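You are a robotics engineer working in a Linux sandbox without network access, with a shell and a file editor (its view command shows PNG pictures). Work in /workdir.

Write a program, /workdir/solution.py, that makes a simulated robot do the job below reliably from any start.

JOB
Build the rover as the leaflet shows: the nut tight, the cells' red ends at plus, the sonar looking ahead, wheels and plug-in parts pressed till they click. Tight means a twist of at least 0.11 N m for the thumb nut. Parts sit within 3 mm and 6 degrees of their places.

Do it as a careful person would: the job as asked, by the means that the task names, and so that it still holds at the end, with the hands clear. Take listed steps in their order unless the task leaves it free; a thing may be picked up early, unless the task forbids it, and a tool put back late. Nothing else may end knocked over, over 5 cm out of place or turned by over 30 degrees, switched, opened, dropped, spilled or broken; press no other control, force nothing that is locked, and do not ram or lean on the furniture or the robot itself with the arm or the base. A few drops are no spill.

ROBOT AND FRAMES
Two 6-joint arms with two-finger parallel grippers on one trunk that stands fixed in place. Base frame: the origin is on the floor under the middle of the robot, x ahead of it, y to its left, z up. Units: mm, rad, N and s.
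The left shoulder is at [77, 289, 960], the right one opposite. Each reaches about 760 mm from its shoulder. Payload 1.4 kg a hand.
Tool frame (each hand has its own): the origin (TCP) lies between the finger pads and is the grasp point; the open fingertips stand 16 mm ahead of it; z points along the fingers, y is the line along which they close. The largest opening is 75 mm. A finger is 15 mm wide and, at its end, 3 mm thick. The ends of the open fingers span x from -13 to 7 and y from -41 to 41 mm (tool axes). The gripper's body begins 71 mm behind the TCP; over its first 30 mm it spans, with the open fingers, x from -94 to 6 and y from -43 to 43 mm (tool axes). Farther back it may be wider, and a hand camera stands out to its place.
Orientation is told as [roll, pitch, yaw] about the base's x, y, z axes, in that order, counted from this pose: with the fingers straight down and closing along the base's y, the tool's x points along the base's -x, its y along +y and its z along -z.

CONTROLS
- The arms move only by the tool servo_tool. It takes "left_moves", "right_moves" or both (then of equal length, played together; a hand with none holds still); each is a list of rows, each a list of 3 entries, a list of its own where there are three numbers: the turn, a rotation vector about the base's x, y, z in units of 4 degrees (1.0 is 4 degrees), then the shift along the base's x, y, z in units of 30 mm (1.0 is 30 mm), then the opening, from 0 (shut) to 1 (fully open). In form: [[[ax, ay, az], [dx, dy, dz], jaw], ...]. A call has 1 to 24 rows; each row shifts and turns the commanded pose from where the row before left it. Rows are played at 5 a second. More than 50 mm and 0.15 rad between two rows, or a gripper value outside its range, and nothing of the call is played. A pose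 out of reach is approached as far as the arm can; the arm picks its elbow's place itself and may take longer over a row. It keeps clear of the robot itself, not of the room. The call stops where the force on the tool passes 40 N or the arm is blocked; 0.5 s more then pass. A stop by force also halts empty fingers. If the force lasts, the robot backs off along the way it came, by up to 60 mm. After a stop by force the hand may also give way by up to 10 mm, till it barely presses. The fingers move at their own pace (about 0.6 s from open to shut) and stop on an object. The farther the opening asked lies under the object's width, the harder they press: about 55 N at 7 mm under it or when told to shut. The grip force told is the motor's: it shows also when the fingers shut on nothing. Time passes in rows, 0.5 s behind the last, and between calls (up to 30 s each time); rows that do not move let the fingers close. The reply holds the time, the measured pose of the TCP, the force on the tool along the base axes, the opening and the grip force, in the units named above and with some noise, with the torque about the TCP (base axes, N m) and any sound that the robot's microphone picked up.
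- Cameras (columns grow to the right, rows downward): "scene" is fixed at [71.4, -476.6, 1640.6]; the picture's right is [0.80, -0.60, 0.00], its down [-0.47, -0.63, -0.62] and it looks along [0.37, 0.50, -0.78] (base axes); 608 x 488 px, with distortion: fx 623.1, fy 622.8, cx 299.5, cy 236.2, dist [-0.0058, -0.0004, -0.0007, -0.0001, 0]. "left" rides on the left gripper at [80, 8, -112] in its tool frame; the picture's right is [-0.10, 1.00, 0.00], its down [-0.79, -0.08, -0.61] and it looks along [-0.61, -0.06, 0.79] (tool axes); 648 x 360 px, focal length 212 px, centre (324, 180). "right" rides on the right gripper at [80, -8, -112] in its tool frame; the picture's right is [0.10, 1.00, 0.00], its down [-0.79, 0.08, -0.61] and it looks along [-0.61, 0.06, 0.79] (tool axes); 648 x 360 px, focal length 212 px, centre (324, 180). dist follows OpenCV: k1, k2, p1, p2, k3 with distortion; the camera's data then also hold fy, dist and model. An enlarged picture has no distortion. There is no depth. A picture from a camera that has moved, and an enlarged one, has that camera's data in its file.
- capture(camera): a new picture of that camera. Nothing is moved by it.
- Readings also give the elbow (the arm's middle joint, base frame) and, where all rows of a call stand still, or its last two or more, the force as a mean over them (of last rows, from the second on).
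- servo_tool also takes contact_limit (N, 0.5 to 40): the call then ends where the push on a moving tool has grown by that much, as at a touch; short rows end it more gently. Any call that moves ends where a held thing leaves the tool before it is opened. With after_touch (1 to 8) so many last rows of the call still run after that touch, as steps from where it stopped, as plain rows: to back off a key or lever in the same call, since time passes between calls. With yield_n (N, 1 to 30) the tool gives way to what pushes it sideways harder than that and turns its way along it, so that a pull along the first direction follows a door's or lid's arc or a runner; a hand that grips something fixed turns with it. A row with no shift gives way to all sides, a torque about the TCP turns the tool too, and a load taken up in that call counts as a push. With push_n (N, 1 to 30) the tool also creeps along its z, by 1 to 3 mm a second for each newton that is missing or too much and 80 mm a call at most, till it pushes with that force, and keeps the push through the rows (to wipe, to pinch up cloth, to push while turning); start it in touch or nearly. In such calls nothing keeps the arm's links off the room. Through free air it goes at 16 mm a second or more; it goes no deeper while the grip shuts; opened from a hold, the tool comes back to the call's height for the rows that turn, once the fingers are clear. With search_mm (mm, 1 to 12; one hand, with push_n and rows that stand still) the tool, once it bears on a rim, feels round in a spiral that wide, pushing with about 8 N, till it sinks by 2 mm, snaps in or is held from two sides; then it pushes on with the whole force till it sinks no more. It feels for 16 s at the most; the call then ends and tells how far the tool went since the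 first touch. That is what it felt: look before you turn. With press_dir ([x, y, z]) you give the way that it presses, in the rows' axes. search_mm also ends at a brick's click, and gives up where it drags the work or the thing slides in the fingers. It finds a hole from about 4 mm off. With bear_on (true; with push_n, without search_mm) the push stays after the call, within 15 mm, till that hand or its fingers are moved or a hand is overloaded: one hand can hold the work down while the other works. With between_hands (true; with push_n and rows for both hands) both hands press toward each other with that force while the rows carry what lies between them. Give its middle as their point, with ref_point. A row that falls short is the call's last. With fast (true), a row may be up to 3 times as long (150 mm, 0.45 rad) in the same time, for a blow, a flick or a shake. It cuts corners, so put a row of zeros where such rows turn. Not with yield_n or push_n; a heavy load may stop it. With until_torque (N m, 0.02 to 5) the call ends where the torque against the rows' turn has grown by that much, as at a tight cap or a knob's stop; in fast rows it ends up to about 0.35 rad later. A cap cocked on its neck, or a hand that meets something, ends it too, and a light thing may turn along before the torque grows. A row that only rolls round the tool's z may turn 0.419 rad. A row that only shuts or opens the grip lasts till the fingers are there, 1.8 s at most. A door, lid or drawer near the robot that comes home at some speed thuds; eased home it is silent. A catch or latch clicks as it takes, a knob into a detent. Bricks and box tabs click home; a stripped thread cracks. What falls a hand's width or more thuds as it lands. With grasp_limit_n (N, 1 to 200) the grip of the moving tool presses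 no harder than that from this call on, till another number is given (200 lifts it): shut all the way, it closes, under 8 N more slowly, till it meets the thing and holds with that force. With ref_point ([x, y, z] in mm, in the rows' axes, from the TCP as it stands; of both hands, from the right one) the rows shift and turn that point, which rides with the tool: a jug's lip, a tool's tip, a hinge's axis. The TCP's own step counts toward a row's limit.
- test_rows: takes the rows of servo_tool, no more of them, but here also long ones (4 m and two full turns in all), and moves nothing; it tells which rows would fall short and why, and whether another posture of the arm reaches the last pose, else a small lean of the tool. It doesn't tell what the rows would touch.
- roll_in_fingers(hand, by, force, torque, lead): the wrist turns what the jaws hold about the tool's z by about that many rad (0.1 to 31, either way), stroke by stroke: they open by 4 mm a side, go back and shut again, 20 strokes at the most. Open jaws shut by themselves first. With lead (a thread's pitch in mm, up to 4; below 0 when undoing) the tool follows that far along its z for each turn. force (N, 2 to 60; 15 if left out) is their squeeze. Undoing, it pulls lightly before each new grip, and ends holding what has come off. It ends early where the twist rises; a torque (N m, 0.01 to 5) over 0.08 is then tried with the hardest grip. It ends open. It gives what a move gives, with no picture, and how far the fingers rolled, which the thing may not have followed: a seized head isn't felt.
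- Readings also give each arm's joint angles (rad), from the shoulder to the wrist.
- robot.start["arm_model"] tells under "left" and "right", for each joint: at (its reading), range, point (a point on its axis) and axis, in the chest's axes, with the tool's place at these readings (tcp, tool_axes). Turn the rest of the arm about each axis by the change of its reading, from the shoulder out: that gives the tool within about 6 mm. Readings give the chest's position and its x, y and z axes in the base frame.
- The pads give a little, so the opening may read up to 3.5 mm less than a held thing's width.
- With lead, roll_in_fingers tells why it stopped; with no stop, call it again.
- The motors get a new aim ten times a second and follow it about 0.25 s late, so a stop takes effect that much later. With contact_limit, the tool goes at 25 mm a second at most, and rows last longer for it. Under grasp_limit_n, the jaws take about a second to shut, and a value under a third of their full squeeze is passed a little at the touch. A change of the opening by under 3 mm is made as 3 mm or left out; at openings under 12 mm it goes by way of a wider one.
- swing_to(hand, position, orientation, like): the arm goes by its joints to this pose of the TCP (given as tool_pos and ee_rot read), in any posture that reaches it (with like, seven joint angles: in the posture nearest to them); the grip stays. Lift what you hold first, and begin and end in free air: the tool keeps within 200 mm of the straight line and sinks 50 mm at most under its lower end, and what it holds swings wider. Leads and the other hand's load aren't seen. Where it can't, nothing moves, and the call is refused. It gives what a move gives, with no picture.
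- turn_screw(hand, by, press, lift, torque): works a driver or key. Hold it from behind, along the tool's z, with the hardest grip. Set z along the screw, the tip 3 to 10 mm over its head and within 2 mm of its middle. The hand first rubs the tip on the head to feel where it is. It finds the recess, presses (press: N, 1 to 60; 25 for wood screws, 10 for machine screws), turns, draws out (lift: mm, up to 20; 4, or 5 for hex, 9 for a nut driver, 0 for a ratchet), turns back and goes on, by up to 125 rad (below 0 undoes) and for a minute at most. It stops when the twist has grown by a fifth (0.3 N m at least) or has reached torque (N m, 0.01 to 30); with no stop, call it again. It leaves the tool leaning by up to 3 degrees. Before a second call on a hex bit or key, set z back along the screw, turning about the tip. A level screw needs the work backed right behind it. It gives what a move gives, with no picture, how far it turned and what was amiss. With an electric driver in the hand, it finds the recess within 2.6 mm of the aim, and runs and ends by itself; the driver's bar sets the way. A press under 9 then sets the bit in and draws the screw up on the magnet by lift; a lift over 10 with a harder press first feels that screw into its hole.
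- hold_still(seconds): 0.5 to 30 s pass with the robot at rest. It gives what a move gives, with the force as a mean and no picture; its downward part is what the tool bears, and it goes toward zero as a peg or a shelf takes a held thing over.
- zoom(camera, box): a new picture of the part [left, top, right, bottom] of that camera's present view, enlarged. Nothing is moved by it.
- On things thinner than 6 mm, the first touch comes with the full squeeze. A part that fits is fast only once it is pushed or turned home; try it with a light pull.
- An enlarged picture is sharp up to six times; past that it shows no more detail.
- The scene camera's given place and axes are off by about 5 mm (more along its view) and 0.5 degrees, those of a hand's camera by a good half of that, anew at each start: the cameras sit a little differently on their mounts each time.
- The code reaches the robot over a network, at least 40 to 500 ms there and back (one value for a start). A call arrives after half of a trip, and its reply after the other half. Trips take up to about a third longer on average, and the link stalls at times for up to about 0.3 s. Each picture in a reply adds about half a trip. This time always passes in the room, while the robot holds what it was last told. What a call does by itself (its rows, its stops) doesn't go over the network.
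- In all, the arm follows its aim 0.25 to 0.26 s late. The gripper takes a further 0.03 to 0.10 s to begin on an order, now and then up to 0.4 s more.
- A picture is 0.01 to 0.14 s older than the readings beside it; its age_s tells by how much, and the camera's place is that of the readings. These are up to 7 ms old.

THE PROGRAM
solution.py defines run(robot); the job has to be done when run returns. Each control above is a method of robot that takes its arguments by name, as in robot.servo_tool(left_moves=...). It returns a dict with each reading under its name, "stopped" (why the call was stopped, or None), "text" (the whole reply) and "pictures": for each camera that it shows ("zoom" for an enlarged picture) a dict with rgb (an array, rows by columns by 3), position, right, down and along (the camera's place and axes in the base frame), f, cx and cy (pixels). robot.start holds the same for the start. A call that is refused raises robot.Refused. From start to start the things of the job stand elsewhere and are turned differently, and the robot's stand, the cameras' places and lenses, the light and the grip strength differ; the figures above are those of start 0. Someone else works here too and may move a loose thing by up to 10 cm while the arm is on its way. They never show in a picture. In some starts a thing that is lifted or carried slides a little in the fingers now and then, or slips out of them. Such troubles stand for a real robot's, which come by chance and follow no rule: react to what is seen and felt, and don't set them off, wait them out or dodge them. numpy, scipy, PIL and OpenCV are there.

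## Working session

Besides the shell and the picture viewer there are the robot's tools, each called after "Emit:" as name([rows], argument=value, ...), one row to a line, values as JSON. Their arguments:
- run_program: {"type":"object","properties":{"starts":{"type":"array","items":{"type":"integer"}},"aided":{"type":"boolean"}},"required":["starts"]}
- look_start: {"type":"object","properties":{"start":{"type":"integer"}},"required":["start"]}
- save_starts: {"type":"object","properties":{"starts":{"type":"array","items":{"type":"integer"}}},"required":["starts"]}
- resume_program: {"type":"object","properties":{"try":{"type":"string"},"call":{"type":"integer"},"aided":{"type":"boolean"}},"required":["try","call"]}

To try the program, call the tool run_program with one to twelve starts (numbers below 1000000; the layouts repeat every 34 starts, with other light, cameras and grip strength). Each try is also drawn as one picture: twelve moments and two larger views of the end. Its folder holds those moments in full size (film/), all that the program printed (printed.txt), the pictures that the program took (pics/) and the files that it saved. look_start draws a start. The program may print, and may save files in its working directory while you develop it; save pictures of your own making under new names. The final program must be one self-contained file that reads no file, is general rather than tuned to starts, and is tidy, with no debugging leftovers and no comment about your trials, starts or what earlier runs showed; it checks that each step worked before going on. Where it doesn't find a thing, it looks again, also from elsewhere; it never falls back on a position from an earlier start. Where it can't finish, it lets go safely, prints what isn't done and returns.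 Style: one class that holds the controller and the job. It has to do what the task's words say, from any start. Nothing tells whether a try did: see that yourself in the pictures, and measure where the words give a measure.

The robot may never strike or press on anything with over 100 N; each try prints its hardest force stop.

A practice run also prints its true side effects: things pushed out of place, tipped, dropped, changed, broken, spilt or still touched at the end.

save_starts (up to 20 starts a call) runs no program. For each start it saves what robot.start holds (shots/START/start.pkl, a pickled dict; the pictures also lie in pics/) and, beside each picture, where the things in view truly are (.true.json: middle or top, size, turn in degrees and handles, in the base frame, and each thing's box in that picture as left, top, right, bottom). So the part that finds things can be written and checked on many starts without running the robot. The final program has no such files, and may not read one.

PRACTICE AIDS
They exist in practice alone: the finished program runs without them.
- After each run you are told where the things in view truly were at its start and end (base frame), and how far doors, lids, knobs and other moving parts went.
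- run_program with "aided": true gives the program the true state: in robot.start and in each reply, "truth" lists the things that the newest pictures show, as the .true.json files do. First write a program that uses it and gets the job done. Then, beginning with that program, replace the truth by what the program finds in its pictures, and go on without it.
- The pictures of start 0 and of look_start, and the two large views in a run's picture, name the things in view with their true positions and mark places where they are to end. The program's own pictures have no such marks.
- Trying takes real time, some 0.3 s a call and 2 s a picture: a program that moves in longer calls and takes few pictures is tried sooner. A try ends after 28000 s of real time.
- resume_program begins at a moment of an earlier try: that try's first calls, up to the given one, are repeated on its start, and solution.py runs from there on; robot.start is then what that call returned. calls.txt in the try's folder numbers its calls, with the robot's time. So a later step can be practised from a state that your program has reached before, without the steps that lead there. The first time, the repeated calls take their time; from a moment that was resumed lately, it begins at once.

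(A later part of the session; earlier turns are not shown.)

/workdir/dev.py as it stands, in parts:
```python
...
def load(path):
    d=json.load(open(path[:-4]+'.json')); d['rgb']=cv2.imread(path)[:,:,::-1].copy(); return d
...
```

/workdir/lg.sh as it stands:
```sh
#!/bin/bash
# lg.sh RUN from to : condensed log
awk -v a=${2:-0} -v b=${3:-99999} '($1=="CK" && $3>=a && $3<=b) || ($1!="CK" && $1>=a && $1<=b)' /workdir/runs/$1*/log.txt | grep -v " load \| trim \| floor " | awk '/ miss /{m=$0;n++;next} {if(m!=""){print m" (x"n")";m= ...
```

Emit:
run_program(starts=[102,103,104,105,106,107,108,109,110,111,112,113])

```text
start 102: the program ran to its end; ended at 2676 s after 1483 calls; force stops 0; side effects: none; picture: runs/074_start102/film.png
truly, at the start (base frame, mm): rover chassis middle [507.0, 52.0, 766.0], turned -86.0 degrees; gear motor middle [324.0, 139.0, 750.0], turned -94.0 degrees; gear motor middle [442.0, -109.0, 750.0], turned -83.0 degrees; motor clamp middle [496.0, 405.0, 746.0], turned 164.0 degrees; rover wheel middle [604.0, 314.0, 768.0], turned 172.0 degrees; round cell middle [556.0, 280.0, 755.0], turned -98.0 degrees; line sensor middle [515.0, -271.0, 747.0], turned 39.0 degrees; rover wheel middle [592.0, 235.0, 768.0], turned 172.0 degrees; round cell middle [517.0, 286.0, 755.0], turned -98.0 degrees; line sensor middle [657.0, -219.0, 747.0], turned -36.0 degrees; thumb nut middle [552.0, 157.0, 747.0], turned 19.0 degrees; rover controller middle [457.0, -218.0, 748.0], turned -76.0 degrees; radio module middle [442.0, -38.0, 748.0], turned 40.0 degrees; sonar module middle [510.0, -75.0, 750.0], turned 175.0 degrees; tail lamp middle [593.0, -98.0, 748.0], turned -86.0 degrees; small propeller middle [355.0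, 645.0, 746.0], turned -86.0 degrees
truly, at the end (base frame, mm): rover chassis middle [412.0, -166.0, 766.0], turned -88.0 degrees; gear motor middle [480.0, -129.0, 762.0], turned -87.0 degrees; gear motor middle [482.0, -200.0, 762.0], turned -115.0 degrees; motor clamp middle [481.0, -165.0, 774.0], turned -88.0 degrees; rover wheel middle [480.0, -105.0, 762.0], turned 2.0 degrees; round cell middle [431.0, -166.0, 761.0], turned -89.0 degrees; line sensor middle [304.0, -132.0, 765.0], turned 91.0 degrees; rover wheel middle [483.0, -224.0, 762.0], turned -178.0 degrees; round cell middle [389.0, -167.0, 761.0], turned -88.0 degrees; line sensor middle [306.0, -206.0, 765.0], turned -88.0 degrees; thumb nut middle [481.0, -164.0, 788.0], turned -69.0 degrees; rover controller middle [346.0, -148.0, 760.0], turned 92.0 degrees; radio module middle [347.0, -199.0, 760.0], turned 91.0 degrees; sonar module middle [301.0, -169.0, 766.0], turned -88.0 degrees; tail lamp middle [522.0, -163.0, 770.0], turned 130.0 degrees; small propeller middle [355.0, 645.0, 746.0], turned -86.0 degrees
Setback (mount the gear motor): the gear motor is not where it was.
The rover is built.

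start 103: the program ran to its end; ended at 2187 s after 1334 calls; force stops 0; side effects: none; picture: runs/074_start103/film.png
truly, at the start (base frame, mm): rover chassis middle [449.0, 46.0, 766.0], turned -91.0 degrees; gear motor middle [341.0, 212.0, 750.0], turned -61.0 degrees; gear motor middle [392.0, -56.0, 750.0], turned -79.0 degrees; motor clamp middle [414.0, 174.0, 746.0], turned -146.0 degrees; rover wheel middle [492.0, 364.0, 768.0], turned -157.0 degrees; round cell middle [468.0, 311.0, 755.0], turned -67.0 degrees; line sensor middle [282.0, -159.0, 747.0], turned -102.0 degrees; rover wheel middle [523.0, 291.0, 768.0], turned -157.0 degrees; round cell middle [432.0, 296.0, 755.0], turned -67.0 degrees; line sensor middle [499.0, 169.0, 747.0], turned 34.0 degrees; thumb nut middle [544.0, 171.0, 747.0], turned -36.0 degrees; rover controller middle [457.0, -244.0, 748.0], turned -98.0 degrees; radio module middle [287.0, -93.0, 748.0], turned -170.0 degrees; sonar module middle [449.0, -66.0, 750.0], turned 36.0 degrees; tail lamp middle [336.0, -213.0, 748.0], turned 176.0 degrees; small propeller middle [305.0, 645.0, 746.0], turned -86.0 degrees
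truly, at the end (base frame, mm): rover chassis middle [375.0, 116.0, 766.0], turned -89.0 degrees; gear motor middle [444.0, 154.0, 762.0], turned -101.0 degrees; gear motor middle [445.0, 82.0, 762.0], turned -88.0 degrees; motor clamp middle [444.0, 118.0, 774.0], turned 91.0 degrees; rover wheel middle [444.0, 178.0, 762.0], turned 0.0 degrees; round cell middle [394.0, 117.0, 761.0], turned -89.0 degrees; line sensor middle [269.0, 77.0, 765.0], turned 2.0 degrees; rover wheel middle [446.0, 58.0, 762.0], turned -179.0 degrees; round cell middle [352.0, 116.0, 761.0], turned -89.0 degrees; line sensor middle [268.0, 151.0, 765.0], turned 2.0 degrees; thumb nut middle [444.0, 118.0, 788.0], turned 32.0 degrees; rover controller middle [309.0, 135.0, 760.0], turned -89.0 degrees; radio module middle [310.0, 84.0, 760.0], turned 91.0 degrees; sonar module middle [264.0, 114.0, 766.0], turned -89.0 degrees; tail lamp middle [485.0, 119.0, 770.0], turned -15.0 degrees; small propeller middle [305.0, 645.0, 746.0], turned -86.0 degrees
Setback (mount the wheel): the wheel does not go on.
Setback (mount the cell): the cell has been moved.
The rover is built.

start 104: the program ran to its end; ended at 2377 s after 1477 calls; force stops 0; side effects: none; picture: runs/074_start104/film.png
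truly, at the start (base frame, mm): rover chassis middle [505.0, 75.0, 766.0], turned -92.0 degrees; gear motor middle [341.0, 243.0, 750.0], turned -95.0 degrees; gear motor middle [391.0, -98.0, 750.0], turned -116.0 degrees; motor clamp middle [486.0, 464.0, 746.0], turned -35.0 degrees; rover wheel middle [538.0, 331.0, 768.0], turned 174.0 degrees; round cell middle [493.0, 295.0, 755.0], turned -96.0 degrees; line sensor middle [330.0, -93.0, 747.0], turned -11.0 degrees; rover wheel middle [530.0, 251.0, 768.0], turned 174.0 degrees; round cell middle [453.0, 299.0, 755.0], turned -96.0 degrees; line sensor middle [308.0, -171.0, 747.0], turned -102.0 degrees; thumb nut middle [543.0, 181.0, 747.0], turned -108.0 degrees; rover controller middle [671.0, -197.0, 748.0], turned 175.0 degrees; radio module middle [491.0, -316.0, 748.0], turned 84.0 degrees; sonar module middle [371.0, -194.0, 750.0], turned 63.0 degrees; tail lamp middle [470.0, -104.0, 748.0], turned 56.0 degrees; small propeller middle [355.0, 695.0, 746.0], turned -86.0 degrees
truly, at the end (base frame, mm): rover chassis middle [412.0, -165.0, 766.0], turned -89.0 degrees; gear motor middle [480.0, -129.0, 762.0], turned -74.0 degrees; gear motor middle [481.0, -200.0, 762.0], turned -90.0 degrees; motor clamp middle [480.0, -164.0, 774.0], turned 91.0 degrees; rover wheel middle [480.0, -104.0, 762.0], turned 0.0 degrees; round cell middle [431.0, -165.0, 761.0], turned -89.0 degrees; line sensor middle [306.0, -204.0, 765.0], turned 91.0 degrees; rover wheel middle [482.0, -224.0, 762.0], turned -178.0 degrees; round cell middle [389.0, -166.0, 761.0], turned -89.0 degrees; line sensor middle [304.0, -130.0, 765.0], turned -179.0 degrees; thumb nut middle [481.0, -164.0, 788.0], turned -99.0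 degrees; rover controller middle [346.0, -147.0, 760.0], turned -89.0 degrees; radio module middle [347.0, -198.0, 760.0], turned 91.0 degrees; sonar module middle [301.0, -167.0, 766.0], turned -89.0 degrees; tail lamp middle [522.0, -163.0, 770.0], turned -17.0 degrees; small propeller middle [355.0, 695.0, 746.0], turned -86.0 degrees
Setback (mount the gear motor): stopped in row 8 (left hand): the held thing left the tool; the commanded pose is now the measured one.
Setback (mount the gear motor): the gear motor slipped out of the fingers.
Setback (mount the gear motor): the gear motor could not be taken where it lay, and has been slid.
The rover is built.

start 105: the program ran to its end; ended at 2481 s after 1431 calls; force stops 0; side effects: none; picture: runs/074_start105/film.png
truly, at the start (base frame, mm): rover chassis middle [501.0, 201.0, 766.0], turned 81.0 degrees; gear motor middle [440.0, 325.0, 750.0], turned -73.0 degrees; gear motor middle [477.0, 73.0, 750.0], turned -106.0 degrees; motor clamp middle [448.0, 526.0, 746.0], turned -62.0 degrees; rover wheel middle [642.0, 471.0, 768.0], turned 165.0 degrees; round cell middle [591.0, 444.0, 755.0], turned -105.0 degrees; line sensor middle [459.0, -21.0, 747.0], turned -42.0 degrees; rover wheel middle [621.0, 394.0, 768.0], turned 165.0 degrees; round cell middle [553.0, 455.0, 755.0], turned -105.0 degrees; line sensor middle [536.0, -177.0, 747.0], turned 109.0 degrees; thumb nut middle [636.0, 318.0, 747.0], turned -42.0 degrees; rover controller middle [511.0, 315.0, 748.0], turned -2.0 degrees; radio module middle [455.0, -145.0, 748.0], turned 60.0 degrees; sonar module middle [410.0, 38.0, 750.0], turned 8.0 degrees; tail lamp middle [606.0, -53.0, 748.0], turned 47.0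 degrees; small propeller middle [405.0, 795.0, 746.0], turned -86.0 degrees
truly, at the end (base frame, mm): rover chassis middle [449.0, 209.0, 766.0], turned 164.0 degrees; gear motor middle [464.0, 132.0, 762.0], turned 164.0 degrees; gear motor middle [395.0, 152.0, 762.0], turned 175.0 degrees; motor clamp middle [430.0, 142.0, 774.0], turned 164.0 degrees; rover wheel middle [487.0, 125.0, 762.0], turned -106.0 degrees; round cell middle [443.0, 190.0, 761.0], turned 164.0 degrees; line sensor middle [443.0, 321.0, 765.0], turned -16.0 degrees; rover wheel middle [372.0, 158.0, 762.0], turned 74.0 degrees; round cell middle [455.0, 230.0, 761.0], turned 164.0 degrees; line sensor middle [514.0, 301.0, 765.0], turned -106.0 degrees; thumb nut middle [429.0, 142.0, 788.0], turned 18.0 degrees; rover controller middle [486.0, 266.0, 760.0], turned -16.0 degrees; radio module middle [437.0, 280.0, 760.0], turned 164.0 degrees; sonar module middle [479.0, 315.0, 766.0], turned 164.0 degrees; tail lamp middle [418.0, 103.0, 770.0], turned 146.0 degrees; small propeller middle [405.0, 795.0, 746.0], turned -86.0 degrees
Setback (mount the sonar): the sonar is beside its seat.
Setback (mount the sonar): the sonar cannot be taken as it was seen to lie.
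The rover is built.

start 106: the program ran to its end; ended at 2332 s after 1294 calls; force stops 0; side effects: none; picture: runs/074_start106/film.png
truly, at the start (base frame, mm): rover chassis middle [442.0, 56.0, 766.0], turned -80.0 degrees; gear motor middle [395.0, 216.0, 750.0], turned -97.0 degrees; gear motor middle [485.0, -158.0, 750.0], turned -108.0 degrees; motor clamp middle [553.0, 409.0, 746.0], turned 150.0 degrees; rover wheel middle [538.0, 265.0, 768.0], turned 178.0 degrees; round cell middle [494.0, 226.0, 755.0], turned -92.0 degrees; line sensor middle [351.0, -314.0, 747.0], turned 153.0 degrees; rover wheel middle [535.0, 185.0, 768.0], turned 178.0 degrees; round cell middle [454.0, 228.0, 755.0], turned -92.0 degrees; line sensor middle [359.0, -207.0, 747.0], turned -180.0 degrees; thumb nut middle [607.0, 40.0, 747.0], turned -78.0 degrees; rover controller middle [334.0, 195.0, 748.0], turned 126.0 degrees; radio module middle [386.0, -71.0, 748.0], turned 101.0 degrees; sonar module middle [401.0, -263.0, 750.0], turned -1.0 degrees; tail lamp middle [663.0, -161.0, 748.0], turned 172.0 degrees; small propeller middle [355.0, 645.0, 746.0], turned -86.0 degrees
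truly, at the end (base frame, mm): rover chassis middle [409.0, -165.0, 766.0], turned -87.0 degrees; gear motor middle [476.0, -126.0, 762.0], turned -86.0 degrees; gear motor middle [480.0, -197.0, 762.0], turned -143.0 degrees; motor clamp middle [479.0, -162.0, 774.0], turned -87.0 degrees; rover wheel middle [475.0, -101.0, 762.0], turned 3.0 degrees; round cell middle [428.0, -164.0, 761.0], turned -87.0 degrees; line sensor middle [304.0, -208.0, 765.0], turned 93.0 degrees; rover wheel middle [481.0, -221.0, 762.0], turned -177.0 degrees; round cell middle [386.0, -166.0, 761.0], turned -87.0 degrees; line sensor middle [300.0, -134.0, 765.0], turned -176.0 degrees; thumb nut middle [478.0, -162.0, 788.0], turned -155.0 degrees; rover controller middle [342.0, -149.0, 760.0], turned -87.0 degrees; radio module middle [345.0, -200.0, 760.0], turned 93.0 degrees; sonar module middle [298.0, -171.0, 766.0], turned -86.0 degrees; tail lamp middle [519.0, -159.0, 770.0], turned -147.0 degrees; small propeller middle [355.0, 645.0, 746.0], turned -86.0 degrees
The rover is built.

start 107: the program ran to its end; ended at 2006 s after 1246 calls; force stops 1, the hardest at 57 N; side effects: none; picture: runs/074_start107/film.png
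truly, at the start (base frame, mm): rover chassis middle [435.0, -28.0, 766.0], turned 178.0 degrees; gear motor middle [294.0, -1.0, 750.0], turned -118.0 degrees; gear motor middle [291.0, -248.0, 750.0], turned -103.0 degrees; motor clamp middle [353.0, 247.0, 746.0], turned 41.0 degrees; rover wheel middle [538.0, 229.0, 768.0], turned -179.0 degrees; round cell middle [497.0, 188.0, 755.0], turned -89.0 degrees; line sensor middle [475.0, -246.0, 747.0], turned -111.0 degrees; rover wheel middle [539.0, 149.0, 768.0], turned -179.0 degrees; round cell middle [457.0, 188.0, 755.0], turned -89.0 degrees; line sensor middle [353.0, -148.0, 747.0], turned -103.0 degrees; thumb nut middle [563.0, 54.0, 747.0], turned -87.0 degrees; rover controller middle [552.0, -72.0, 748.0], turned -35.0 degrees; radio module middle [399.0, -259.0, 748.0], turned 70.0 degrees; sonar module middle [331.0, -438.0, 750.0], turned -1.0 degrees; tail lamp middle [354.0, -203.0, 748.0], turned -30.0 degrees; small propeller middle [305.0, 545.0, 746.0], turned -86.0 degrees
truly, at the end (base frame, mm): rover chassis middle [376.0, -79.0, 766.0], turned -92.0 degrees; gear motor middle [446.0, -45.0, 762.0], turned -92.0 degrees; gear motor middle [444.0, -116.0, 762.0], turned -94.0 degrees; motor clamp middle [446.0, -81.0, 774.0], turned -92.0 degrees; rover wheel middle [447.0, -21.0, 762.0], turned -2.0 degrees; round cell middle [395.0, -79.0, 761.0], turned -92.0 degrees; line sensor middle [268.0, -112.0, 765.0], turned 88.0 degrees; rover wheel middle [443.0, -140.0, 762.0], turned 178.0 degrees; round cell middle [353.0, -78.0, 761.0], turned -92.0 degrees; line sensor middle [270.0, -38.0, 765.0], turned 88.0 degrees; thumb nut middle [445.0, -81.0, 788.0], turned -168.0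 degrees; rover controller middle [311.0, -56.0, 760.0], turned 88.0 degrees; radio module middle [309.0, -107.0, 760.0], turned 88.0 degrees; sonar module middle [265.0, -75.0, 766.0], turned -92.0 degrees; tail lamp middle [486.0, -82.0, 770.0], turned -167.0 degrees; small propeller middle [305.0, 545.0, 746.0], turned -86.0 degrees
Setback (mount the tail lamp): stopped in row 18 (right hand): the force on the tool passed its limit at 57 N (the readings are from after the stop); the commanded pose is now the measured one.
The rover is built.

start 108: the program ran to its end; ended at 1893 s after 1160 calls; force stops 0; side effects: none; picture: runs/074_start108/film.png
truly, at the start (base frame, mm): rover chassis middle [406.0, -12.0, 766.0], turned -91.0 degrees; gear motor middle [364.0, 123.0, 750.0], turned -127.0 degrees; gear motor middle [381.0, -221.0, 750.0], turned -95.0 degrees; motor clamp middle [301.0, 221.0, 746.0], turned 35.0 degrees; rover wheel middle [536.0, 290.0, 768.0], turned 153.0 degrees; round cell middle [481.0, 273.0, 755.0], turned -117.0 degrees; line sensor middle [522.0, -99.0, 747.0], turned 61.0 degrees; rover wheel middle [500.0, 218.0, 768.0], turned 153.0 degrees; round cell middle [445.0, 291.0, 755.0], turned -117.0 degrees; line sensor middle [508.0, -160.0, 747.0], turned 122.0 degrees; thumb nut middle [502.0, 82.0, 747.0], turned 40.0 degrees; rover controller middle [409.0, -114.0, 748.0], turned 1.0 degrees; radio module middle [486.0, -214.0, 748.0], turned -9.0 degrees; sonar module middle [300.0, -208.0, 750.0], turned 106.0 degrees; tail lamp middle [478.0, -361.0, 748.0], turned -99.0 degrees; small propeller middle [305.0, 595.0, 746.0], turned -86.0 degrees
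truly, at the end (base frame, mm): rover chassis middle [385.0, 83.0, 766.0], turned -91.0 degrees; gear motor middle [455.0, 118.0, 762.0], turned -91.0 degrees; gear motor middle [454.0, 46.0, 762.0], turned -96.0 degrees; motor clamp middle [454.0, 82.0, 774.0], turned -91.0 degrees; rover wheel middle [453.0, 22.0, 762.0], turned -1.0 degrees; round cell middle [404.0, 82.0, 761.0], turned -91.0 degrees; line sensor middle [279.0, 122.0, 765.0], turned -92.0 degrees; rover wheel middle [455.0, 142.0, 762.0], turned -1.0 degrees; round cell middle [362.0, 83.0, 761.0], turned -91.0 degrees; line sensor middle [278.0, 48.0, 765.0], turned -1.0 degrees; thumb nut middle [454.0, 82.0, 788.0], turned -24.0 degrees; rover controller middle [320.0, 104.0, 760.0], turned -92.0 degrees; radio module middle [319.0, 53.0, 760.0], turned 89.0 degrees; sonar module middle [274.0, 85.0, 766.0], turned -91.0 degrees; tail lamp middle [495.0, 81.0, 770.0], turned -72.0 degrees; small propeller middle [305.0, 595.0, 746.0], turned -86.0 degrees
The rover is built.

start 109: the program ran to its end; ended at 2105 s after 1060 calls; force stops 0; side effects: none; picture: runs/074_start109/film.png
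truly, at the start (base frame, mm): rover chassis middle [432.0, 97.0, 766.0], turned -86.0 degrees; gear motor middle [299.0, 240.0, 750.0], turned -120.0 degrees; gear motor middle [459.0, -29.0, 750.0], turned -92.0 degrees; motor clamp middle [368.0, 229.0, 746.0], turned -10.0 degrees; rover wheel middle [542.0, 341.0, 768.0], turned 179.0 degrees; round cell middle [499.0, 302.0, 755.0], turned -91.0 degrees; line sensor middle [436.0, -213.0, 747.0], turned 127.0 degrees; rover wheel middle [541.0, 261.0, 768.0], turned 179.0 degrees; round cell middle [459.0, 302.0, 755.0], turned -91.0 degrees; line sensor middle [533.0, -4.0, 747.0], turned 38.0 degrees; thumb nut middle [538.0, 197.0, 747.0], turned -68.0 degrees; rover controller middle [466.0, -132.0, 748.0], turned -52.0 degrees; radio module middle [341.0, -313.0, 748.0], turned -159.0 degrees; sonar module middle [370.0, -33.0, 750.0], turned -142.0 degrees; tail lamp middle [401.0, -137.0, 748.0], turned 146.0 degrees; small propeller middle [305.0, 695.0, 746.0], turned -86.0 degrees
truly, at the end (base frame, mm): rover chassis middle [396.0, 135.0, 766.0], turned -89.0 degrees; gear motor middle [466.0, 101.0, 762.0], turned -100.0 degrees; gear motor middle [465.0, 172.0, 762.0], turned 91.0 degrees; motor clamp middle [466.0, 136.0, 774.0], turned -89.0 degrees; rover wheel middle [466.0, 76.0, 762.0], turned -179.0 degrees; round cell middle [415.0, 135.0, 761.0], turned -89.0 degrees; line sensor middle [290.0, 96.0, 765.0], turned 90.0 degrees; rover wheel middle [464.0, 196.0, 762.0], turned 1.0 degrees; round cell middle [373.0, 134.0, 761.0], turned -89.0 degrees; line sensor middle [289.0, 170.0, 765.0], turned 1.0 degrees; thumb nut middle [465.0, 136.0, 788.0], turned -31.0 degrees; rover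 controller middle [330.0, 154.0, 760.0], turned 91.0 degrees; radio module middle [331.0, 103.0, 760.0], turned -89.0 degrees; sonar module middle [285.0, 133.0, 766.0], turned -89.0 degrees; tail lamp middle [506.0, 137.0, 770.0], turned 133.0 degrees; small propeller middle [305.0, 695.0, 746.0], turned -86.0 degrees
Setback (mount the tail lamp): the tail lamp is not where it was.
The rover is built.

start 110: the program ran to its end; ended at 2034 s after 1169 calls; force stops 0; side effects: none; picture: runs/074_start110/film.png
truly, at the start (base frame, mm): rover chassis middle [422.0, -41.0, 766.0], turned -86.0 degrees; gear motor middle [348.0, 131.0, 750.0], turned -86.0 degrees; gear motor middle [371.0, -251.0, 750.0], turned -55.0 degrees; motor clamp middle [424.0, 329.0, 746.0], turned 10.0 degrees; rover wheel middle [519.0, 235.0, 768.0], turned 177.0 degrees; round cell middle [475.0, 197.0, 755.0], turned -93.0 degrees; line sensor middle [463.0, -317.0, 747.0], turned 138.0 degrees; rover wheel middle [515.0, 155.0, 768.0], turned 177.0 degrees; round cell middle [435.0, 199.0, 755.0], turned -93.0 degrees; line sensor middle [501.0, -132.0, 747.0], turned 6.0 degrees; thumb nut middle [478.0, 71.0, 747.0], turned 74.0 degrees; rover controller middle [599.0, -439.0, 748.0], turned 97.0 degrees; radio module middle [458.0, -380.0, 748.0], turned -8.0 degrees; sonar module middle [340.0, -432.0, 750.0], turned 88.0 degrees; tail lamp middle [330.0, -168.0, 748.0], turned 74.0 degrees; small propeller middle [305.0, 545.0, 746.0], turned -86.0 degrees
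truly, at the end (base frame, mm): rover chassis middle [373.0, -119.0, 766.0], turned -90.0 degrees; gear motor middle [442.0, -83.0, 762.0], turned -90.0 degrees; gear motor middle [442.0, -155.0, 762.0], turned -99.0 degrees; motor clamp middle [442.0, -119.0, 774.0], turned -90.0 degrees; rover wheel middle [443.0, -179.0, 762.0], turned -179.0 degrees; round cell middle [392.0, -119.0, 761.0], turned -90.0 degrees; line sensor middle [266.0, -155.0, 765.0], turned 0.0 degrees; round cell middle [350.0, -119.0, 761.0], turned -90.0 degrees; line sensor middle [267.0, -81.0, 765.0], turned -90.0 degrees; thumb nut middle [442.0, -119.0, 788.0], turned 28.0 degrees; rover controller middle [308.0, -98.0, 760.0], turned 90.0 degrees; radio module middle [307.0, -149.0, 760.0], turned 90.0 degrees; sonar module middle [262.0, -118.0, 766.0], turned -90.0 degrees; tail lamp middle [483.0, -119.0, 770.0], turned 85.0 degrees; small propeller middle [305.0, 545.0, 746.0], turned -86.0 degrees; small propeller middle [357.0, 545.0, 746.0], turned -89.0 degrees
Setback (mount the gear motor): the gear motor is not where it was.
Setback (mount the line sensor): stopped in row 8 (right hand): the held thing left the tool; the commanded pose is now the measured one.
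Setback (mount the line sensor): the line sensor slipped out of the fingers.
The rover is built.

start 111: the program ran to its end; ended at 2100 s after 1189 calls; force stops 0; side effects: none; picture: runs/074_start111/film.png
truly, at the start (base frame, mm): rover chassis middle [388.0, -113.0, 766.0], turned -90.0 degrees; gear motor middle [378.0, -10.0, 750.0], turned -119.0 degrees; gear motor middle [396.0, -234.0, 750.0], turned -111.0 degrees; motor clamp middle [277.0, 3.0, 746.0], turned -155.0 degrees; rover wheel middle [429.0, 190.0, 768.0], turned -152.0 degrees; round cell middle [411.0, 135.0, 755.0], turned -62.0 degrees; line sensor middle [463.0, -272.0, 747.0], turned 39.0 degrees; rover wheel middle [467.0, 120.0, 768.0], turned -152.0 degrees; round cell middle [376.0, 116.0, 755.0], turned -62.0 degrees; line sensor middle [256.0, -265.0, 747.0], turned -130.0 degrees; thumb nut middle [472.0, -12.0, 747.0], turned -114.0 degrees; rover controller middle [401.0, -415.0, 748.0], turned 51.0 degrees; radio module middle [284.0, -218.0, 748.0], turned 119.0 degrees; sonar module middle [467.0, -225.0, 750.0], turned 177.0 degrees; tail lamp middle [304.0, -261.0, 748.0], turned -171.0 degrees; small propeller middle [307.0, 495.0, 746.0], turned -89.0 degrees
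truly, at the end (base frame, mm): rover chassis middle [379.0, -113.0, 766.0], turned -89.0 degrees; gear motor middle [448.0, -76.0, 762.0], turned -89.0 degrees; gear motor middle [450.0, -147.0, 762.0], turned -65.0 degrees; motor clamp middle [449.0, -112.0, 774.0], turned -89.0 degrees; rover wheel middle [450.0, -172.0, 762.0], turned -179.0 degrees; round cell middle [399.0, -113.0, 761.0], turned -89.0 degrees; line sensor middle [272.0, -78.0, 765.0], turned 1.0 degrees; rover wheel middle [448.0, -52.0, 762.0], turned 1.0 degrees; round cell middle [357.0, -114.0, 761.0], turned -89.0 degrees; line sensor middle [274.0, -152.0, 765.0], turned 1.0 degrees; thumb nut middle [449.0, -112.0, 788.0], turned 136.0 degrees; rover controller middle [314.0, -95.0, 760.0], turned 91.0 degrees; radio module middle [315.0, -146.0, 760.0], turned -89.0 degrees; sonar module middle [269.0, -115.0, 766.0], turned -89.0 degrees; tail lamp middle [490.0, -111.0, 770.0], turned -29.0 degrees; small propeller middle [255.0, 495.0, 746.0], turned -86.0 degrees
Setback (mount the cell): the cell has been moved.
The rover is built.

start 112: the program ran to its end; ended at 2640 s after 1417 calls; force stops 0; side effects: none; picture: runs/074_start112/film.png
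truly, at the start (base frame, mm): rover chassis middle [391.0, 89.0, 766.0], turned -80.0 degrees; gear motor middle [305.0, 210.0, 750.0], turned -115.0 degrees; gear motor middle [362.0, -80.0, 750.0], turned -77.0 degrees; motor clamp middle [673.0, 376.0, 746.0], turned -26.0 degrees; rover wheel middle [498.0, 399.0, 768.0], turned -167.0 degrees; round cell middle [467.0, 350.0, 755.0], turned -77.0 degrees; line sensor middle [516.0, 197.0, 747.0], turned -16.0 degrees; rover wheel middle [516.0, 321.0, 768.0], turned -167.0 degrees; round cell middle [428.0, 341.0, 755.0], turned -77.0 degrees; line sensor middle [328.0, -146.0, 747.0], turned 161.0 degrees; thumb nut middle [442.0, 187.0, 747.0], turned -169.0 degrees; rover controller middle [521.0, -44.0, 748.0], turned 77.0 degrees; radio module middle [469.0, -269.0, 748.0], turned -18.0 degrees; sonar module middle [452.0, -136.0, 750.0], turned -8.0 degrees; tail lamp middle [582.0, -163.0, 748.0], turned -117.0 degrees; small propeller middle [305.0, 695.0, 746.0], turned -86.0 degrees
truly, at the end (base frame, mm): rover chassis middle [386.0, 71.0, 766.0], turned -89.0 degrees; gear motor middle [457.0, 37.0, 762.0], turned 110.0 degrees; gear motor middle [455.0, 108.0, 762.0], turned 90.0 degrees; motor clamp middle [456.0, 72.0, 774.0], turned -89.0 degrees; rover wheel middle [455.0, 132.0, 762.0], turned 1.0 degrees; round cell middle [406.0, 71.0, 761.0], turned -89.0 degrees; line sensor middle [279.0, 105.0, 765.0], turned -89.0 degrees; rover wheel middle [457.0, 13.0, 762.0], turned 1.0 degrees; round cell middle [364.0, 70.0, 762.0], turned -89.0 degrees; line sensor middle [280.0, 31.0, 765.0], turned 1.0 degrees; thumb nut middle [455.0, 72.0, 788.0], turned 104.0 degrees; rover controller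 middle [320.0, 89.0, 760.0], turned 91.0 degrees; radio module middle [321.0, 38.0, 760.0], turned 91.0 degrees; sonar module middle [276.0, 68.0, 766.0], turned -89.0 degrees; tail lamp middle [496.0, 73.0, 770.0], turned 18.0 degrees; small propeller middle [305.0, 695.0, 746.0], turned -86.0 degrees
Setback (mount the wheel): the wheel does not go on.
Setback (press the wheels home): the wheel is not in its seat.
The rover is built.

start 113: the program ran to its end; ended at 2446 s after 1320 calls; force stops 0; side effects: none; picture: runs/074_start113/film.png
truly, at the start (base frame, mm): rover chassis middle [400.0, 99.0, 766.0], turned -79.0 degrees; gear motor middle [337.0, 282.0, 750.0], turned -80.0 degrees; gear motor middle [291.0, -18.0, 750.0], turned -59.0 degrees; motor clamp middle [682.0, 367.0, 746.0], turned -120.0 degrees; rover wheel middle [490.0, 419.0, 768.0], turned 175.0 degrees; round cell middle [445.0, 383.0, 755.0], turned -95.0 degrees; line sensor middle [462.0, 206.0, 747.0], turned -54.0 degrees; rover wheel middle [483.0, 339.0, 768.0], turned 175.0 degrees; round cell middle [405.0, 386.0, 755.0], turned -95.0 degrees; line sensor middle [464.0, -111.0, 747.0], turned -90.0 degrees; thumb nut middle [549.0, 228.0, 747.0], turned 139.0 degrees; rover controller middle [472.0, -264.0, 748.0], turned 39.0 degrees; radio module middle [515.0, -141.0, 748.0], turned -27.0 degrees; sonar module middle [525.0, -84.0, 750.0], turned -62.0 degrees; tail lamp middle [612.0, -154.0, 748.0], turned 108.0 degrees; small propeller middle [305.0, 695.0, 746.0], turned -86.0 degrees
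truly, at the end (base frame, mm): rover chassis middle [351.0, 198.0, 766.0], turned -91.0 degrees; gear motor middle [421.0, 232.0, 762.0], turned -82.0 degrees; gear motor middle [420.0, 161.0, 762.0], turned -91.0 degrees; motor clamp middle [420.0, 196.0, 774.0], turned 89.0 degrees; rover wheel middle [419.0, 137.0, 762.0], turned 179.0 degrees; round cell middle [371.0, 198.0, 761.0], turned -91.0 degrees; line sensor middle [244.0, 163.0, 765.0], turned -1.0 degrees; rover wheel middle [421.0, 256.0, 762.0], turned -1.0 degrees; round cell middle [329.0, 198.0, 761.0], turned -91.0 degrees; line sensor middle [245.0, 237.0, 765.0], turned -1.0 degrees; thumb nut middle [421.0, 197.0, 788.0], turned -168.0 degrees; rover controller middle [286.0, 219.0, 760.0], turned 89.0 degrees; radio module middle [285.0, 168.0, 760.0], turned 89.0 degrees; sonar module middle [241.0, 200.0, 766.0], turned -91.0 degrees; tail lamp middle [462.0, 196.0, 770.0], turned 30.0 degrees; wheel rest middle [453.0, 382.0, 747.0], turned -95.0 degrees
Setback (bring the chassis within reach): the chassis is not where it was.
The rover is built.
```

```bash
cd /workdir; ls runs/074_start108 runs/074_start108/film | head -40; ls runs/074_start108/pics | wc -l; ls runs/074_start108/pics | tail -3; cat runs/074_start108/pics/$(ls runs/074_start108/pics | grep json | tail -1) | cut -c1-400; grep -n "test_rows" runs/074_start108/calls.txt | head -20
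```

```text
runs/074_start108:
calls.txt
film
film.png
pics
printed.txt
solution.py

runs/074_start108/film:
00_0s.png
01_52s.png
02_101s.png
03_165s.png
04_264s.png
05_409s.png
06_670s.png
07_830s.png
08_1024s.png
09_1260s.png
10_1553s.png
11_1893s.png
630
989_zoom.png
993_zoom.json
993_zoom.png
{"position": [340.5, -81.0, 922.6], "right": [0.8176, 0.5683, 0.0924], "down": [0.5749, -0.8144, -0.0791], "along": [0.0303, 0.1179, -0.9926], "f": 669.3, "cx": 325.6, "cy": 252.6, "age_s": 0.019}
703:703 1110.3 s test_rows
705:705 1114.3 s test_rows
707:707 1118.6 s test_rows
```

View /workdir/runs/074_start108/film.png

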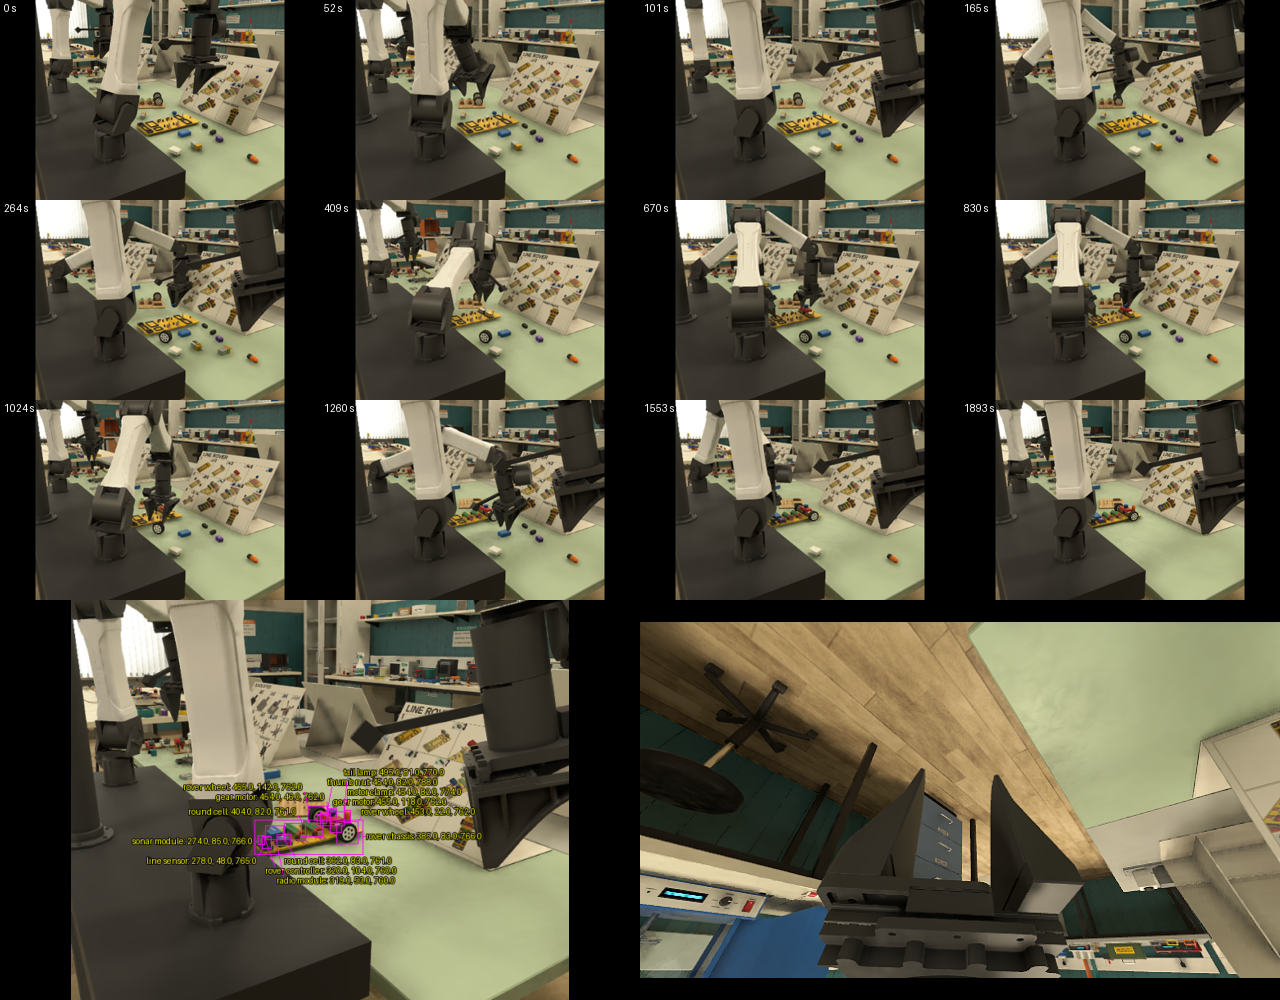

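```bash
cd /workdir && sed -n 690,720p runs/074_start108/calls.txt | awk '{printf "%s:%s:%s ", $1,$2,substr($4,1,5)}'; echo; grep -n test_rows runs/074_start112/calls.txt | tr '\n' ' '; echo; ./lg.sh 072_start76 1143 1260 | grep -i "bear\|heard\|gripped\|pulled"; n=$(grep -n test_rows runs/072_start76/calls.txt | head -1 | cut -d: -f1); sed -n $((n-12)),$((n+18))p runs/072_start76/calls.txt | awk '{printf "%s:%s:%s ", $1,$2,substr($4,1,5)}'
```

```text
690:1085.4:servo 691:1087.4:servo 692:1089.2:servo 693:1089.2:zoom 694:1092.5:servo 695:1093.3:swing 696:1098.7:servo 697:1099.4:servo 698:1101.4:servo 699:1101.5:zoom 700:1104.0:servo 701:1106.0:servo 702:1110.2:servo 703:1110.3:test_ 704:1114.3:servo 705:1114.3:test_ 706:1118.5:servo 707:1118.6:test_ 708:1122.9:servo 709:1124.9:servo 710:1126.9:servo 711:1128.5:servo 712:1130.7:servo 713:1132.7:servo 714:1134.6:servo 715:1135.5:swing 716:1140.5:servo 717:1141.2:swing 718:1145.2:servo 719:1145.3:zoom 720:1146.4:swing 
930:930 1681.6 s test_rows 932:932 1686.2 s test_rows 934:934 1690.9 s test_rows 
1193.3 gripped [42.7, 42.6]
1197.6 bear 14 9 [9, 8]
1201.9 bear 18 9 [8, 8]
1206.4 bear 22 9 [9, 8]
1211.1 heard snap, snap
1211.1 bear 26 9 [7, 7]
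490:882.4:servo 491:883.9:servo 492:885.4:servo 493:886.9:servo 494:888.4:servo 495:890.0:servo 496:891.5:servo 497:893.6:servo 498:894.5:swing 499:900.0:servo 500:901.9:servo 501:904.1:servo 502:904.2:test_ 503:906.1:servo 504:906.3:zoom 505:908.3:swing 506:913.8:servo 507:914.8:servo 508:915.7:swing 509:920.2:servo 510:920.3:zoom 511:922.6:servo 512:924.7:servo 513:926.6:servo 514:926.8:zoom 515:928.8:servo 516:930.8:servo 517:932.8:servo 518:933.0:zoom 519:935.9:servo 520:936.0:zoom 
```

```bash
cd /workdir && sed -n 924,945p runs/074_start112/calls.txt | awk '{printf "%s:%s:%s ", $1,$2,substr($4,1,5)}'; echo; cat mont.py; awk '$2>1700' runs/074_start107/calls.txt | awk '{printf "%s:%s:%s ", $1,$2,substr($4,1,2)}'
```

```text
924:1668.7:servo 925:1670.9:servo 926:1671.2:zoom 927:1674.6:servo 928:1676.9:servo 929:1681.3:servo 930:1681.6:test_ 931:1685.8:servo 932:1686.2:test_ 933:1690.6:servo 934:1690.9:test_ 935:1695.6:servo 936:1697.8:servo 937:1700.1:servo 938:1701.9:servo 939:1704.3:servo 940:1706.5:servo 941:1708.8:servo 942:1709.9:swing 943:1715.0:servo 944:1716.0:swing 945:1718.8:servo 
import cv2, numpy as np, sys
def mont(files, out, cols=3, w=None, labels=None):
    ims=[cv2.imread(f) if isinstance(f,str) else f for f in files]
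    if w: ims=[cv2.resize(i,(w,int(i.shape[0]*w/i.shape[1])),interpolation=cv2.INTER_AREA) for i in ims]
    H=max(i.shape[0] for i in ims); W=max(i.shape[1] for i in ims)
    rows=(len(ims)+cols-1)//cols
    M=np.zeros((rows*H,cols*W,3),np.uint8)
    for k,i in enumerate(ims):
        i=i.copy()
        if labels: cv2.putText(i,str(labels[k]),(4,18),0,0.6,(0,255,255),2)
        M[k//cols*H:k//cols*H+i.shape[0],k%cols*W:k%cols*W+i.shape[1]]=i
    cv2.imwrite(out,M)
if __name__=='__main__':
    mont(sys.argv[4:],sys.argv[1],int(sys.argv[2]),int(sys.argv[3]) or None,[f.split('/')[-1][:3] for f in sys.argv[4:]])
1068:1702.0:se 1069:1702.0:zo 1070:1704.3:se 1071:1707.7:se 1072:1707.7:zo 1073:1709.5:se 1074:1710.7:se 1075:1714.1:se 1076:1717.2:se 1077:1720.4:se 1078:1723.5:se 1079:1726.7:se 1080:1728.6:se 1081:1730.0:se 1082:1731.8:se 1083:1733.1:sw 1084:1738.5:se 1085:1738.6:zo 1086:1740.2:se 1087:1742.0:se 1088:1743.5:se 1089:1745.4:se 1090:1745.5:zo 1091:1747.5:se 1092:1747.6:zo 1093:1750.3:se 1094:1750.4:zo 1095:1751.5:sw 1096:1755.6:se 1097:1757.0:se 1098:1757.7:sw 1099:1759.7:se 1100:1760.7:sw 1101:1764.3:se 1102:1764.3:zo 1103:1766.6:se 1104:1768.3:se 1105:1770.3:se 1106:1771.5:se 1107:1773.4:se 1108:1774.8:se 1109:1776.5:se 1110:1776.6:zo 1111:1777.5:sw 1112:1782.5:se 1113:1782.5:zo 1114:1783.7:sw 1115:1788.9:se 1116:1789.0:zo 1117:1790.8:se 1118:1790.8:zo 1119:1793.4:se 1120:1793.5:zo 1121:1796.0:se 1122:1796.1:zo 1123:1797.3:sw 1124:1801.0:se 1125:1801.1:zo 1126:1802.9:se 1127:1803.0:zo 1128:1805.3:se 1129:1805.3:zo 1130:1807.6:se 1131:1807.7:zo 1132:1809.9:se 1133:1813.3:se 1134:1813.3:zo 1135:1815.8:se 1136:1817.3:se 1137:1818.5:se 1138:1818.5:zo 1139:1820.8:se 1140:1820.9:zo 1141:1823.1:se 1142:1823.2:zo 1143:1825.4:se 1144:1825.5:zo 1145:1827.8:se 1146:1831.2:se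 1147:1831.2:zo 1148:1833.7:se 1149:1835.1:se 1150:1836.2:se 1151:1836.3:zo 1152:1838.6:se 1153:1838.6:zo 1154:1840.9:se 1155:1841.0:zo 1156:1843.2:se 1157:1843.3:zo 1158:1845.6:se 1159:1845.6:zo 1160:1847.9:se 1161:1847.9:zo 1162:1850.1:se 1163:1850.2:zo 1164:1852.5:se 1165:1855.8:se 1166:1855.9:zo 1167:1857.8:se 1168:1859.0:se 1169:1862.1:se 1170:1865.3:se 1171:1867.2:se 1172:1868.4:se 1173:1870.2:se 1174:1871.0:sw 1175:1875.0:se 1176:1875.0:zo 1177:1877.3:sw 1178:1882.5:se 1179:1882.5:zo 1180:1884.2:se 1181:1885.8:se 1182:1887.5:se 1183:1887.6:zo 1184:1889.7:se 1185:1889.8:zo 1186:1892.6:se 1187:1892.7:zo 1188:1894.1:sw 1189:1899.5:se 1190:1901.6:se 1191:1901.7:zo 1192:1904.1:se 1193:1906.1:se 1194:1907.3:se 1195:1909.2:se 1196:1910.6:se 1197:1912.3:se 1198:1912.4:zo 1199:1913.3:sw 1200:1918.3:se 1201:1919.1:sw 1202:1924.5:se 1203:1926.4:se 1204:1926.5:zo 1205:1928.6:sw 1206:1934.0:se 1207:1935.3:se 1208:1936.1:sw 1209:1939.8:se 1210:1939.9:zo 1211:1942.4:se 1212:1944.0:se 1213:1945.7:se 1214:1945.8:zo 1215:1948.8:se 1216:1948.9:zo 1217:1951.8:se 1218:1951.8:zo 1219:1953.4:sw 1220:1957.9:se 1221:1958.0:zo 1222:1960.4:se 1223:1960.4:zo 1224:1963.2:se 1225:1963.3:zo 1226:1966.0:se 1227:1966.1:zo 1228:1969.0:se 1229:1969.0:zo 1230:1971.8:se 1231:1975.4:se 1232:1975.4:zo 1233:1976.9:se 1234:1978.0:se 1235:1981.4:se 1236:1984.5:se 1237:1987.7:se 1238:1990.9:se 1239:1994.0:se 1240:1996.0:se 1241:1997.3:se 1242:1999.1:se 1243:1999.9:sw 1244:2001.4:se 1245:2002.2:sw 1246:2006.2:se 
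```

```bash
cd /workdir && cat > probe.py <<'EOF'
def run(robot):
    print({k:v for k,v in robot.start.items() if k not in ('pictures','arm_model','text') and not k.startswith('chest')})
    for c in ('scene','right','left'): robot.capture(camera=c)
EOF
cp probe.py solution.py; for n in 1085 1090 1092 1094 1102 1110; do python3 -c "
import json;d=json.load(open('runs/074_start107/pics/${n}_zoom.json'));print($n,d['position'],d['along'])"; done; python3 mont.py tmp/m.png 3 430 runs/074_start107/pics/{1085,1090,1092,1094,1102,1110}_zoom.png
```

```text
Traceback (most recent call last):
  File "<string>", line 2, in <module>
    import json;d=json.load(open('runs/074_start107/pics/1085_zoom.json'));print(1085,d['position'],d['along'])
                            ~~~~^^^^^^^^^^^^^^^^^^^^^^^^^^^^^^^^^^^^^^^^^
FileNotFoundError: [Errno 2] No such file or directory: 'runs/074_start107/pics/1085_zoom.json'
Traceback (most recent call last):
  File "<string>", line 2, in <module>
    import json;d=json.load(open('runs/074_start107/pics/1090_zoom.json'));print(1090,d['position'],d['along'])
                            ~~~~^^^^^^^^^^^^^^^^^^^^^^^^^^^^^^^^^^^^^^^^^
FileNotFoundError: [Errno 2] No such file or directory: 'runs/074_start107/pics/1090_zoom.json'
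Traceback (most recent call last):
  File "<string>", line 2, in <module>
    import json;d=json.load(open('runs/074_start107/pics/1092_zoom.json'));print(1092,d['position'],d['along'])
                            ~~~~^^^^^^^^^^^^^^^^^^^^^^^^^^^^^^^^^^^^^^^^^
FileNotFoundError: [Errno 2] No such file or directory: 'runs/074_start107/pics/1092_zoom.json'
Traceback (most recent call last):
  File "<string>", line 2, in <module>
    import json;d=json.load(open('runs/074_start107/pics/1094_zoom.json'));print(1094,d['position'],d['along'])
                            ~~~~^^^^^^^^^^^^^^^^^^^^^^^^^^^^^^^^^^^^^^^^^
FileNotFoundError: [Errno 2] No such file or directory: 'runs/074_start107/pics/1094_zoom.json'
Traceback (most recent call last):
  File "<string>", line 2, in <module>
    import json;d=json.load(open('runs/074_start107/pics/1102_zoom.json'));print(1102,d['position'],d['along'])
                            ~~~~^^^^^^^^^^^^^^^^^^^^^^^^^^^^^^^^^^^^^^^^^
FileNotFoundError: [Errno 2] No such file or directory: 'runs/074_start107/pics/1102_zoom.json'
Traceback (most recent call last):
  File "<string>", line 2, in <module>
    import json;d=json.load(open('runs/074_start107/pics/1110_zoom.json'));print(1110,d['position'],d['along'])
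                            ~~~~^^^^^^^^^^^^^^^^^^^^^^^^^^^^^^^^^^^^^^^^^
FileNotFoundError: [Errno 2] No such file or directory: 'runs/074_start107/pics/1110_zoom.json'
[ WARN:0@0.008] global loadsave.cpp:275 findDecoder imread_('runs/074_start107/pics/1085_zoom.png'): can't open/read file: check file path/integrity
[ WARN:0@0.008] global loadsave.cpp:275 findDecoder imread_('runs/074_start107/pics/1090_zoom.png'): can't open/read file: check file path/integrity
[ WARN:0@0.008] global loadsave.cpp:275 findDecoder imread_('runs/074_start107/pics/1092_zoom.png'): can't open/read file: check file path/integrity
[ WARN:0@0.008] global loadsave.cpp:275 findDecoder imread_('runs/074_start107/pics/1094_zoom.png'): can't open/read file: check file path/integrity
[ WARN:0@0.008] global loadsave.cpp:275 findDecoder imread_('runs/074_start107/pics/1102_zoom.png'): can't open/read file: check file path/integrity
[ WARN:0@0.008] global loadsave.cpp:275 findDecoder imread_('runs/074_start107/pics/1110_zoom.png'): can't open/read file: check file path/integrity
Traceback (most recent call last):
  File "/workdir/mont.py", line 14, in <module>
    mont(sys.argv[4:],sys.argv[1],int(sys.argv[2]),int(sys.argv[3]) or None,[f.split('/')[-1][:3] for f in sys.argv[4:]])
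    ~~~~^^^^^^^^^^^^^^^^^^^^^^^^^^^^^^^^^^^^^^^^^^^^^^^^^^^^^^^^^^^^^^^^^^^^^^^^^^^^^^^^^^^^^^^^^^^^^^^^^^^^^^^^^^^^^^^^^
  File "/workdir/mont.py", line 4, in mont
    if w: ims=[cv2.resize(i,(w,int(i.shape[0]*w/i.shape[1])),interpolation=cv2.INTER_AREA) for i in ims]
                                   ^^^^^^^
AttributeError: 'NoneType' object has no attribute 'shape'
```

Emit:
resume_program(try="074_start107", call=1096)

```text
start 107: the program ran to its end; ended at 1756 s after 3 calls; force stops 1, the hardest at 57 N; side effects: liner lamp is still touched; picture: runs/075_start107/film.png
truly, at the start (base frame, mm): rover chassis middle [435.0, -28.0, 766.0], turned 178.0 degrees; gear motor middle [294.0, -1.0, 750.0], turned -118.0 degrees; gear motor middle [291.0, -248.0, 750.0], turned -103.0 degrees; motor clamp middle [353.0, 247.0, 746.0], turned 41.0 degrees; rover wheel middle [538.0, 229.0, 768.0], turned -179.0 degrees; round cell middle [497.0, 188.0, 755.0], turned -89.0 degrees; line sensor middle [475.0, -246.0, 747.0], turned -111.0 degrees; rover wheel middle [539.0, 149.0, 768.0], turned -179.0 degrees; round cell middle [457.0, 188.0, 755.0], turned -89.0 degrees; line sensor middle [353.0, -148.0, 747.0], turned -103.0 degrees; thumb nut middle [563.0, 54.0, 747.0], turned -87.0 degrees; rover controller middle [552.0, -72.0, 748.0], turned -35.0 degrees; radio module middle [399.0, -259.0, 748.0], turned 70.0 degrees; sonar module middle [331.0, -438.0, 750.0], turned -1.0 degrees; tail lamp middle [354.0, -203.0, 748.0], turned -30.0 degrees; small propeller middle [305.0, 545.0, 746.0], turned -86.0 degrees
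truly, at the end (base frame, mm): rover chassis middle [375.0, -79.0, 766.0], turned -92.0 degrees; gear motor middle [446.0, -45.0, 762.0], turned -92.0 degrees; gear motor middle [444.0, -116.0, 762.0], turned -91.0 degrees; motor clamp middle [445.0, -81.0, 774.0], turned -92.0 degrees; rover wheel middle [446.0, -21.0, 762.0], turned -1.0 degrees; round cell middle [394.0, -80.0, 761.0], turned -92.0 degrees; line sensor middle [268.0, -113.0, 765.0], turned 88.0 degrees; rover wheel middle [443.0, -140.0, 762.0], turned 178.0 degrees; round cell middle [352.0, -78.0, 761.0], turned -91.0 degrees; line sensor middle [270.0, -39.0, 765.0], turned 88.0 degrees; thumb nut middle [444.0, -81.0, 788.0], turned -167.0 degrees; rover controller middle [310.0, -57.0, 760.0], turned 88.0 degrees; radio module middle [309.0, -108.0, 760.0], turned 88.0 degrees; sonar module middle [331.0, -438.0, 750.0], turned -1.0 degrees; tail lamp middle [419.0, -321.0, 759.0], turned 179.0 degrees; small propeller middle [305.0, 545.0, 746.0], turned -86.0 degrees
{'stopped': 'stopped in row 18 (right hand): the force on the tool passed its limit at 57 N (the readings are from after the stop); the commanded pose is now the measured one', 'clock': 1755.6, 'left_tool_pos': [252.6, 487.2, 971.4], 'left_ee_rot': [0.021, -0.321, 0.773], 'left_wrist_force': [-0.7, 0.4, 0.5], 'left_mean force': [0.38, -0.49, -0.24], 'left_moment': [0.06, 0.02, 0.0], 'left_width': 24.0, 'left_grasp_force': 0.1, 'left_joint angles': [-0.757, -0.143, 0.0, 1.986, 0.979, 1.597, 0.014], 'left_elbow': [46.9, 287.8, 1221.1], 'right_tool_pos': [408.9, -321.7, 764.9], 'right_ee_rot': [0.005, -0.79, 0.007], 'right_wrist_force': [-0.2, -0.3, -0.3], 'right_mean force': [-3.28, -0.08, 4.48], 'right_moment': [0.03, -0.01, 0.0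], 'right_width': 15.0, 'right_grasp_force': 50.6, 'right_joint angles': [-0.087, 0.407, 0.0, 2.628, -0.682, 1.497, -0.066], 'right_elbow': [184.0, -311.0, 1201.9], "right joints allow a turn about the tool's z of": [2.094, -2.094], 'stops so far': '1, the hardest at 57 N', 'stopped in row 18 (right hand)': 'the force on the tool passed its limit at 57 N (the readings are from after the stop); the commanded pose is now the measured one'}
```

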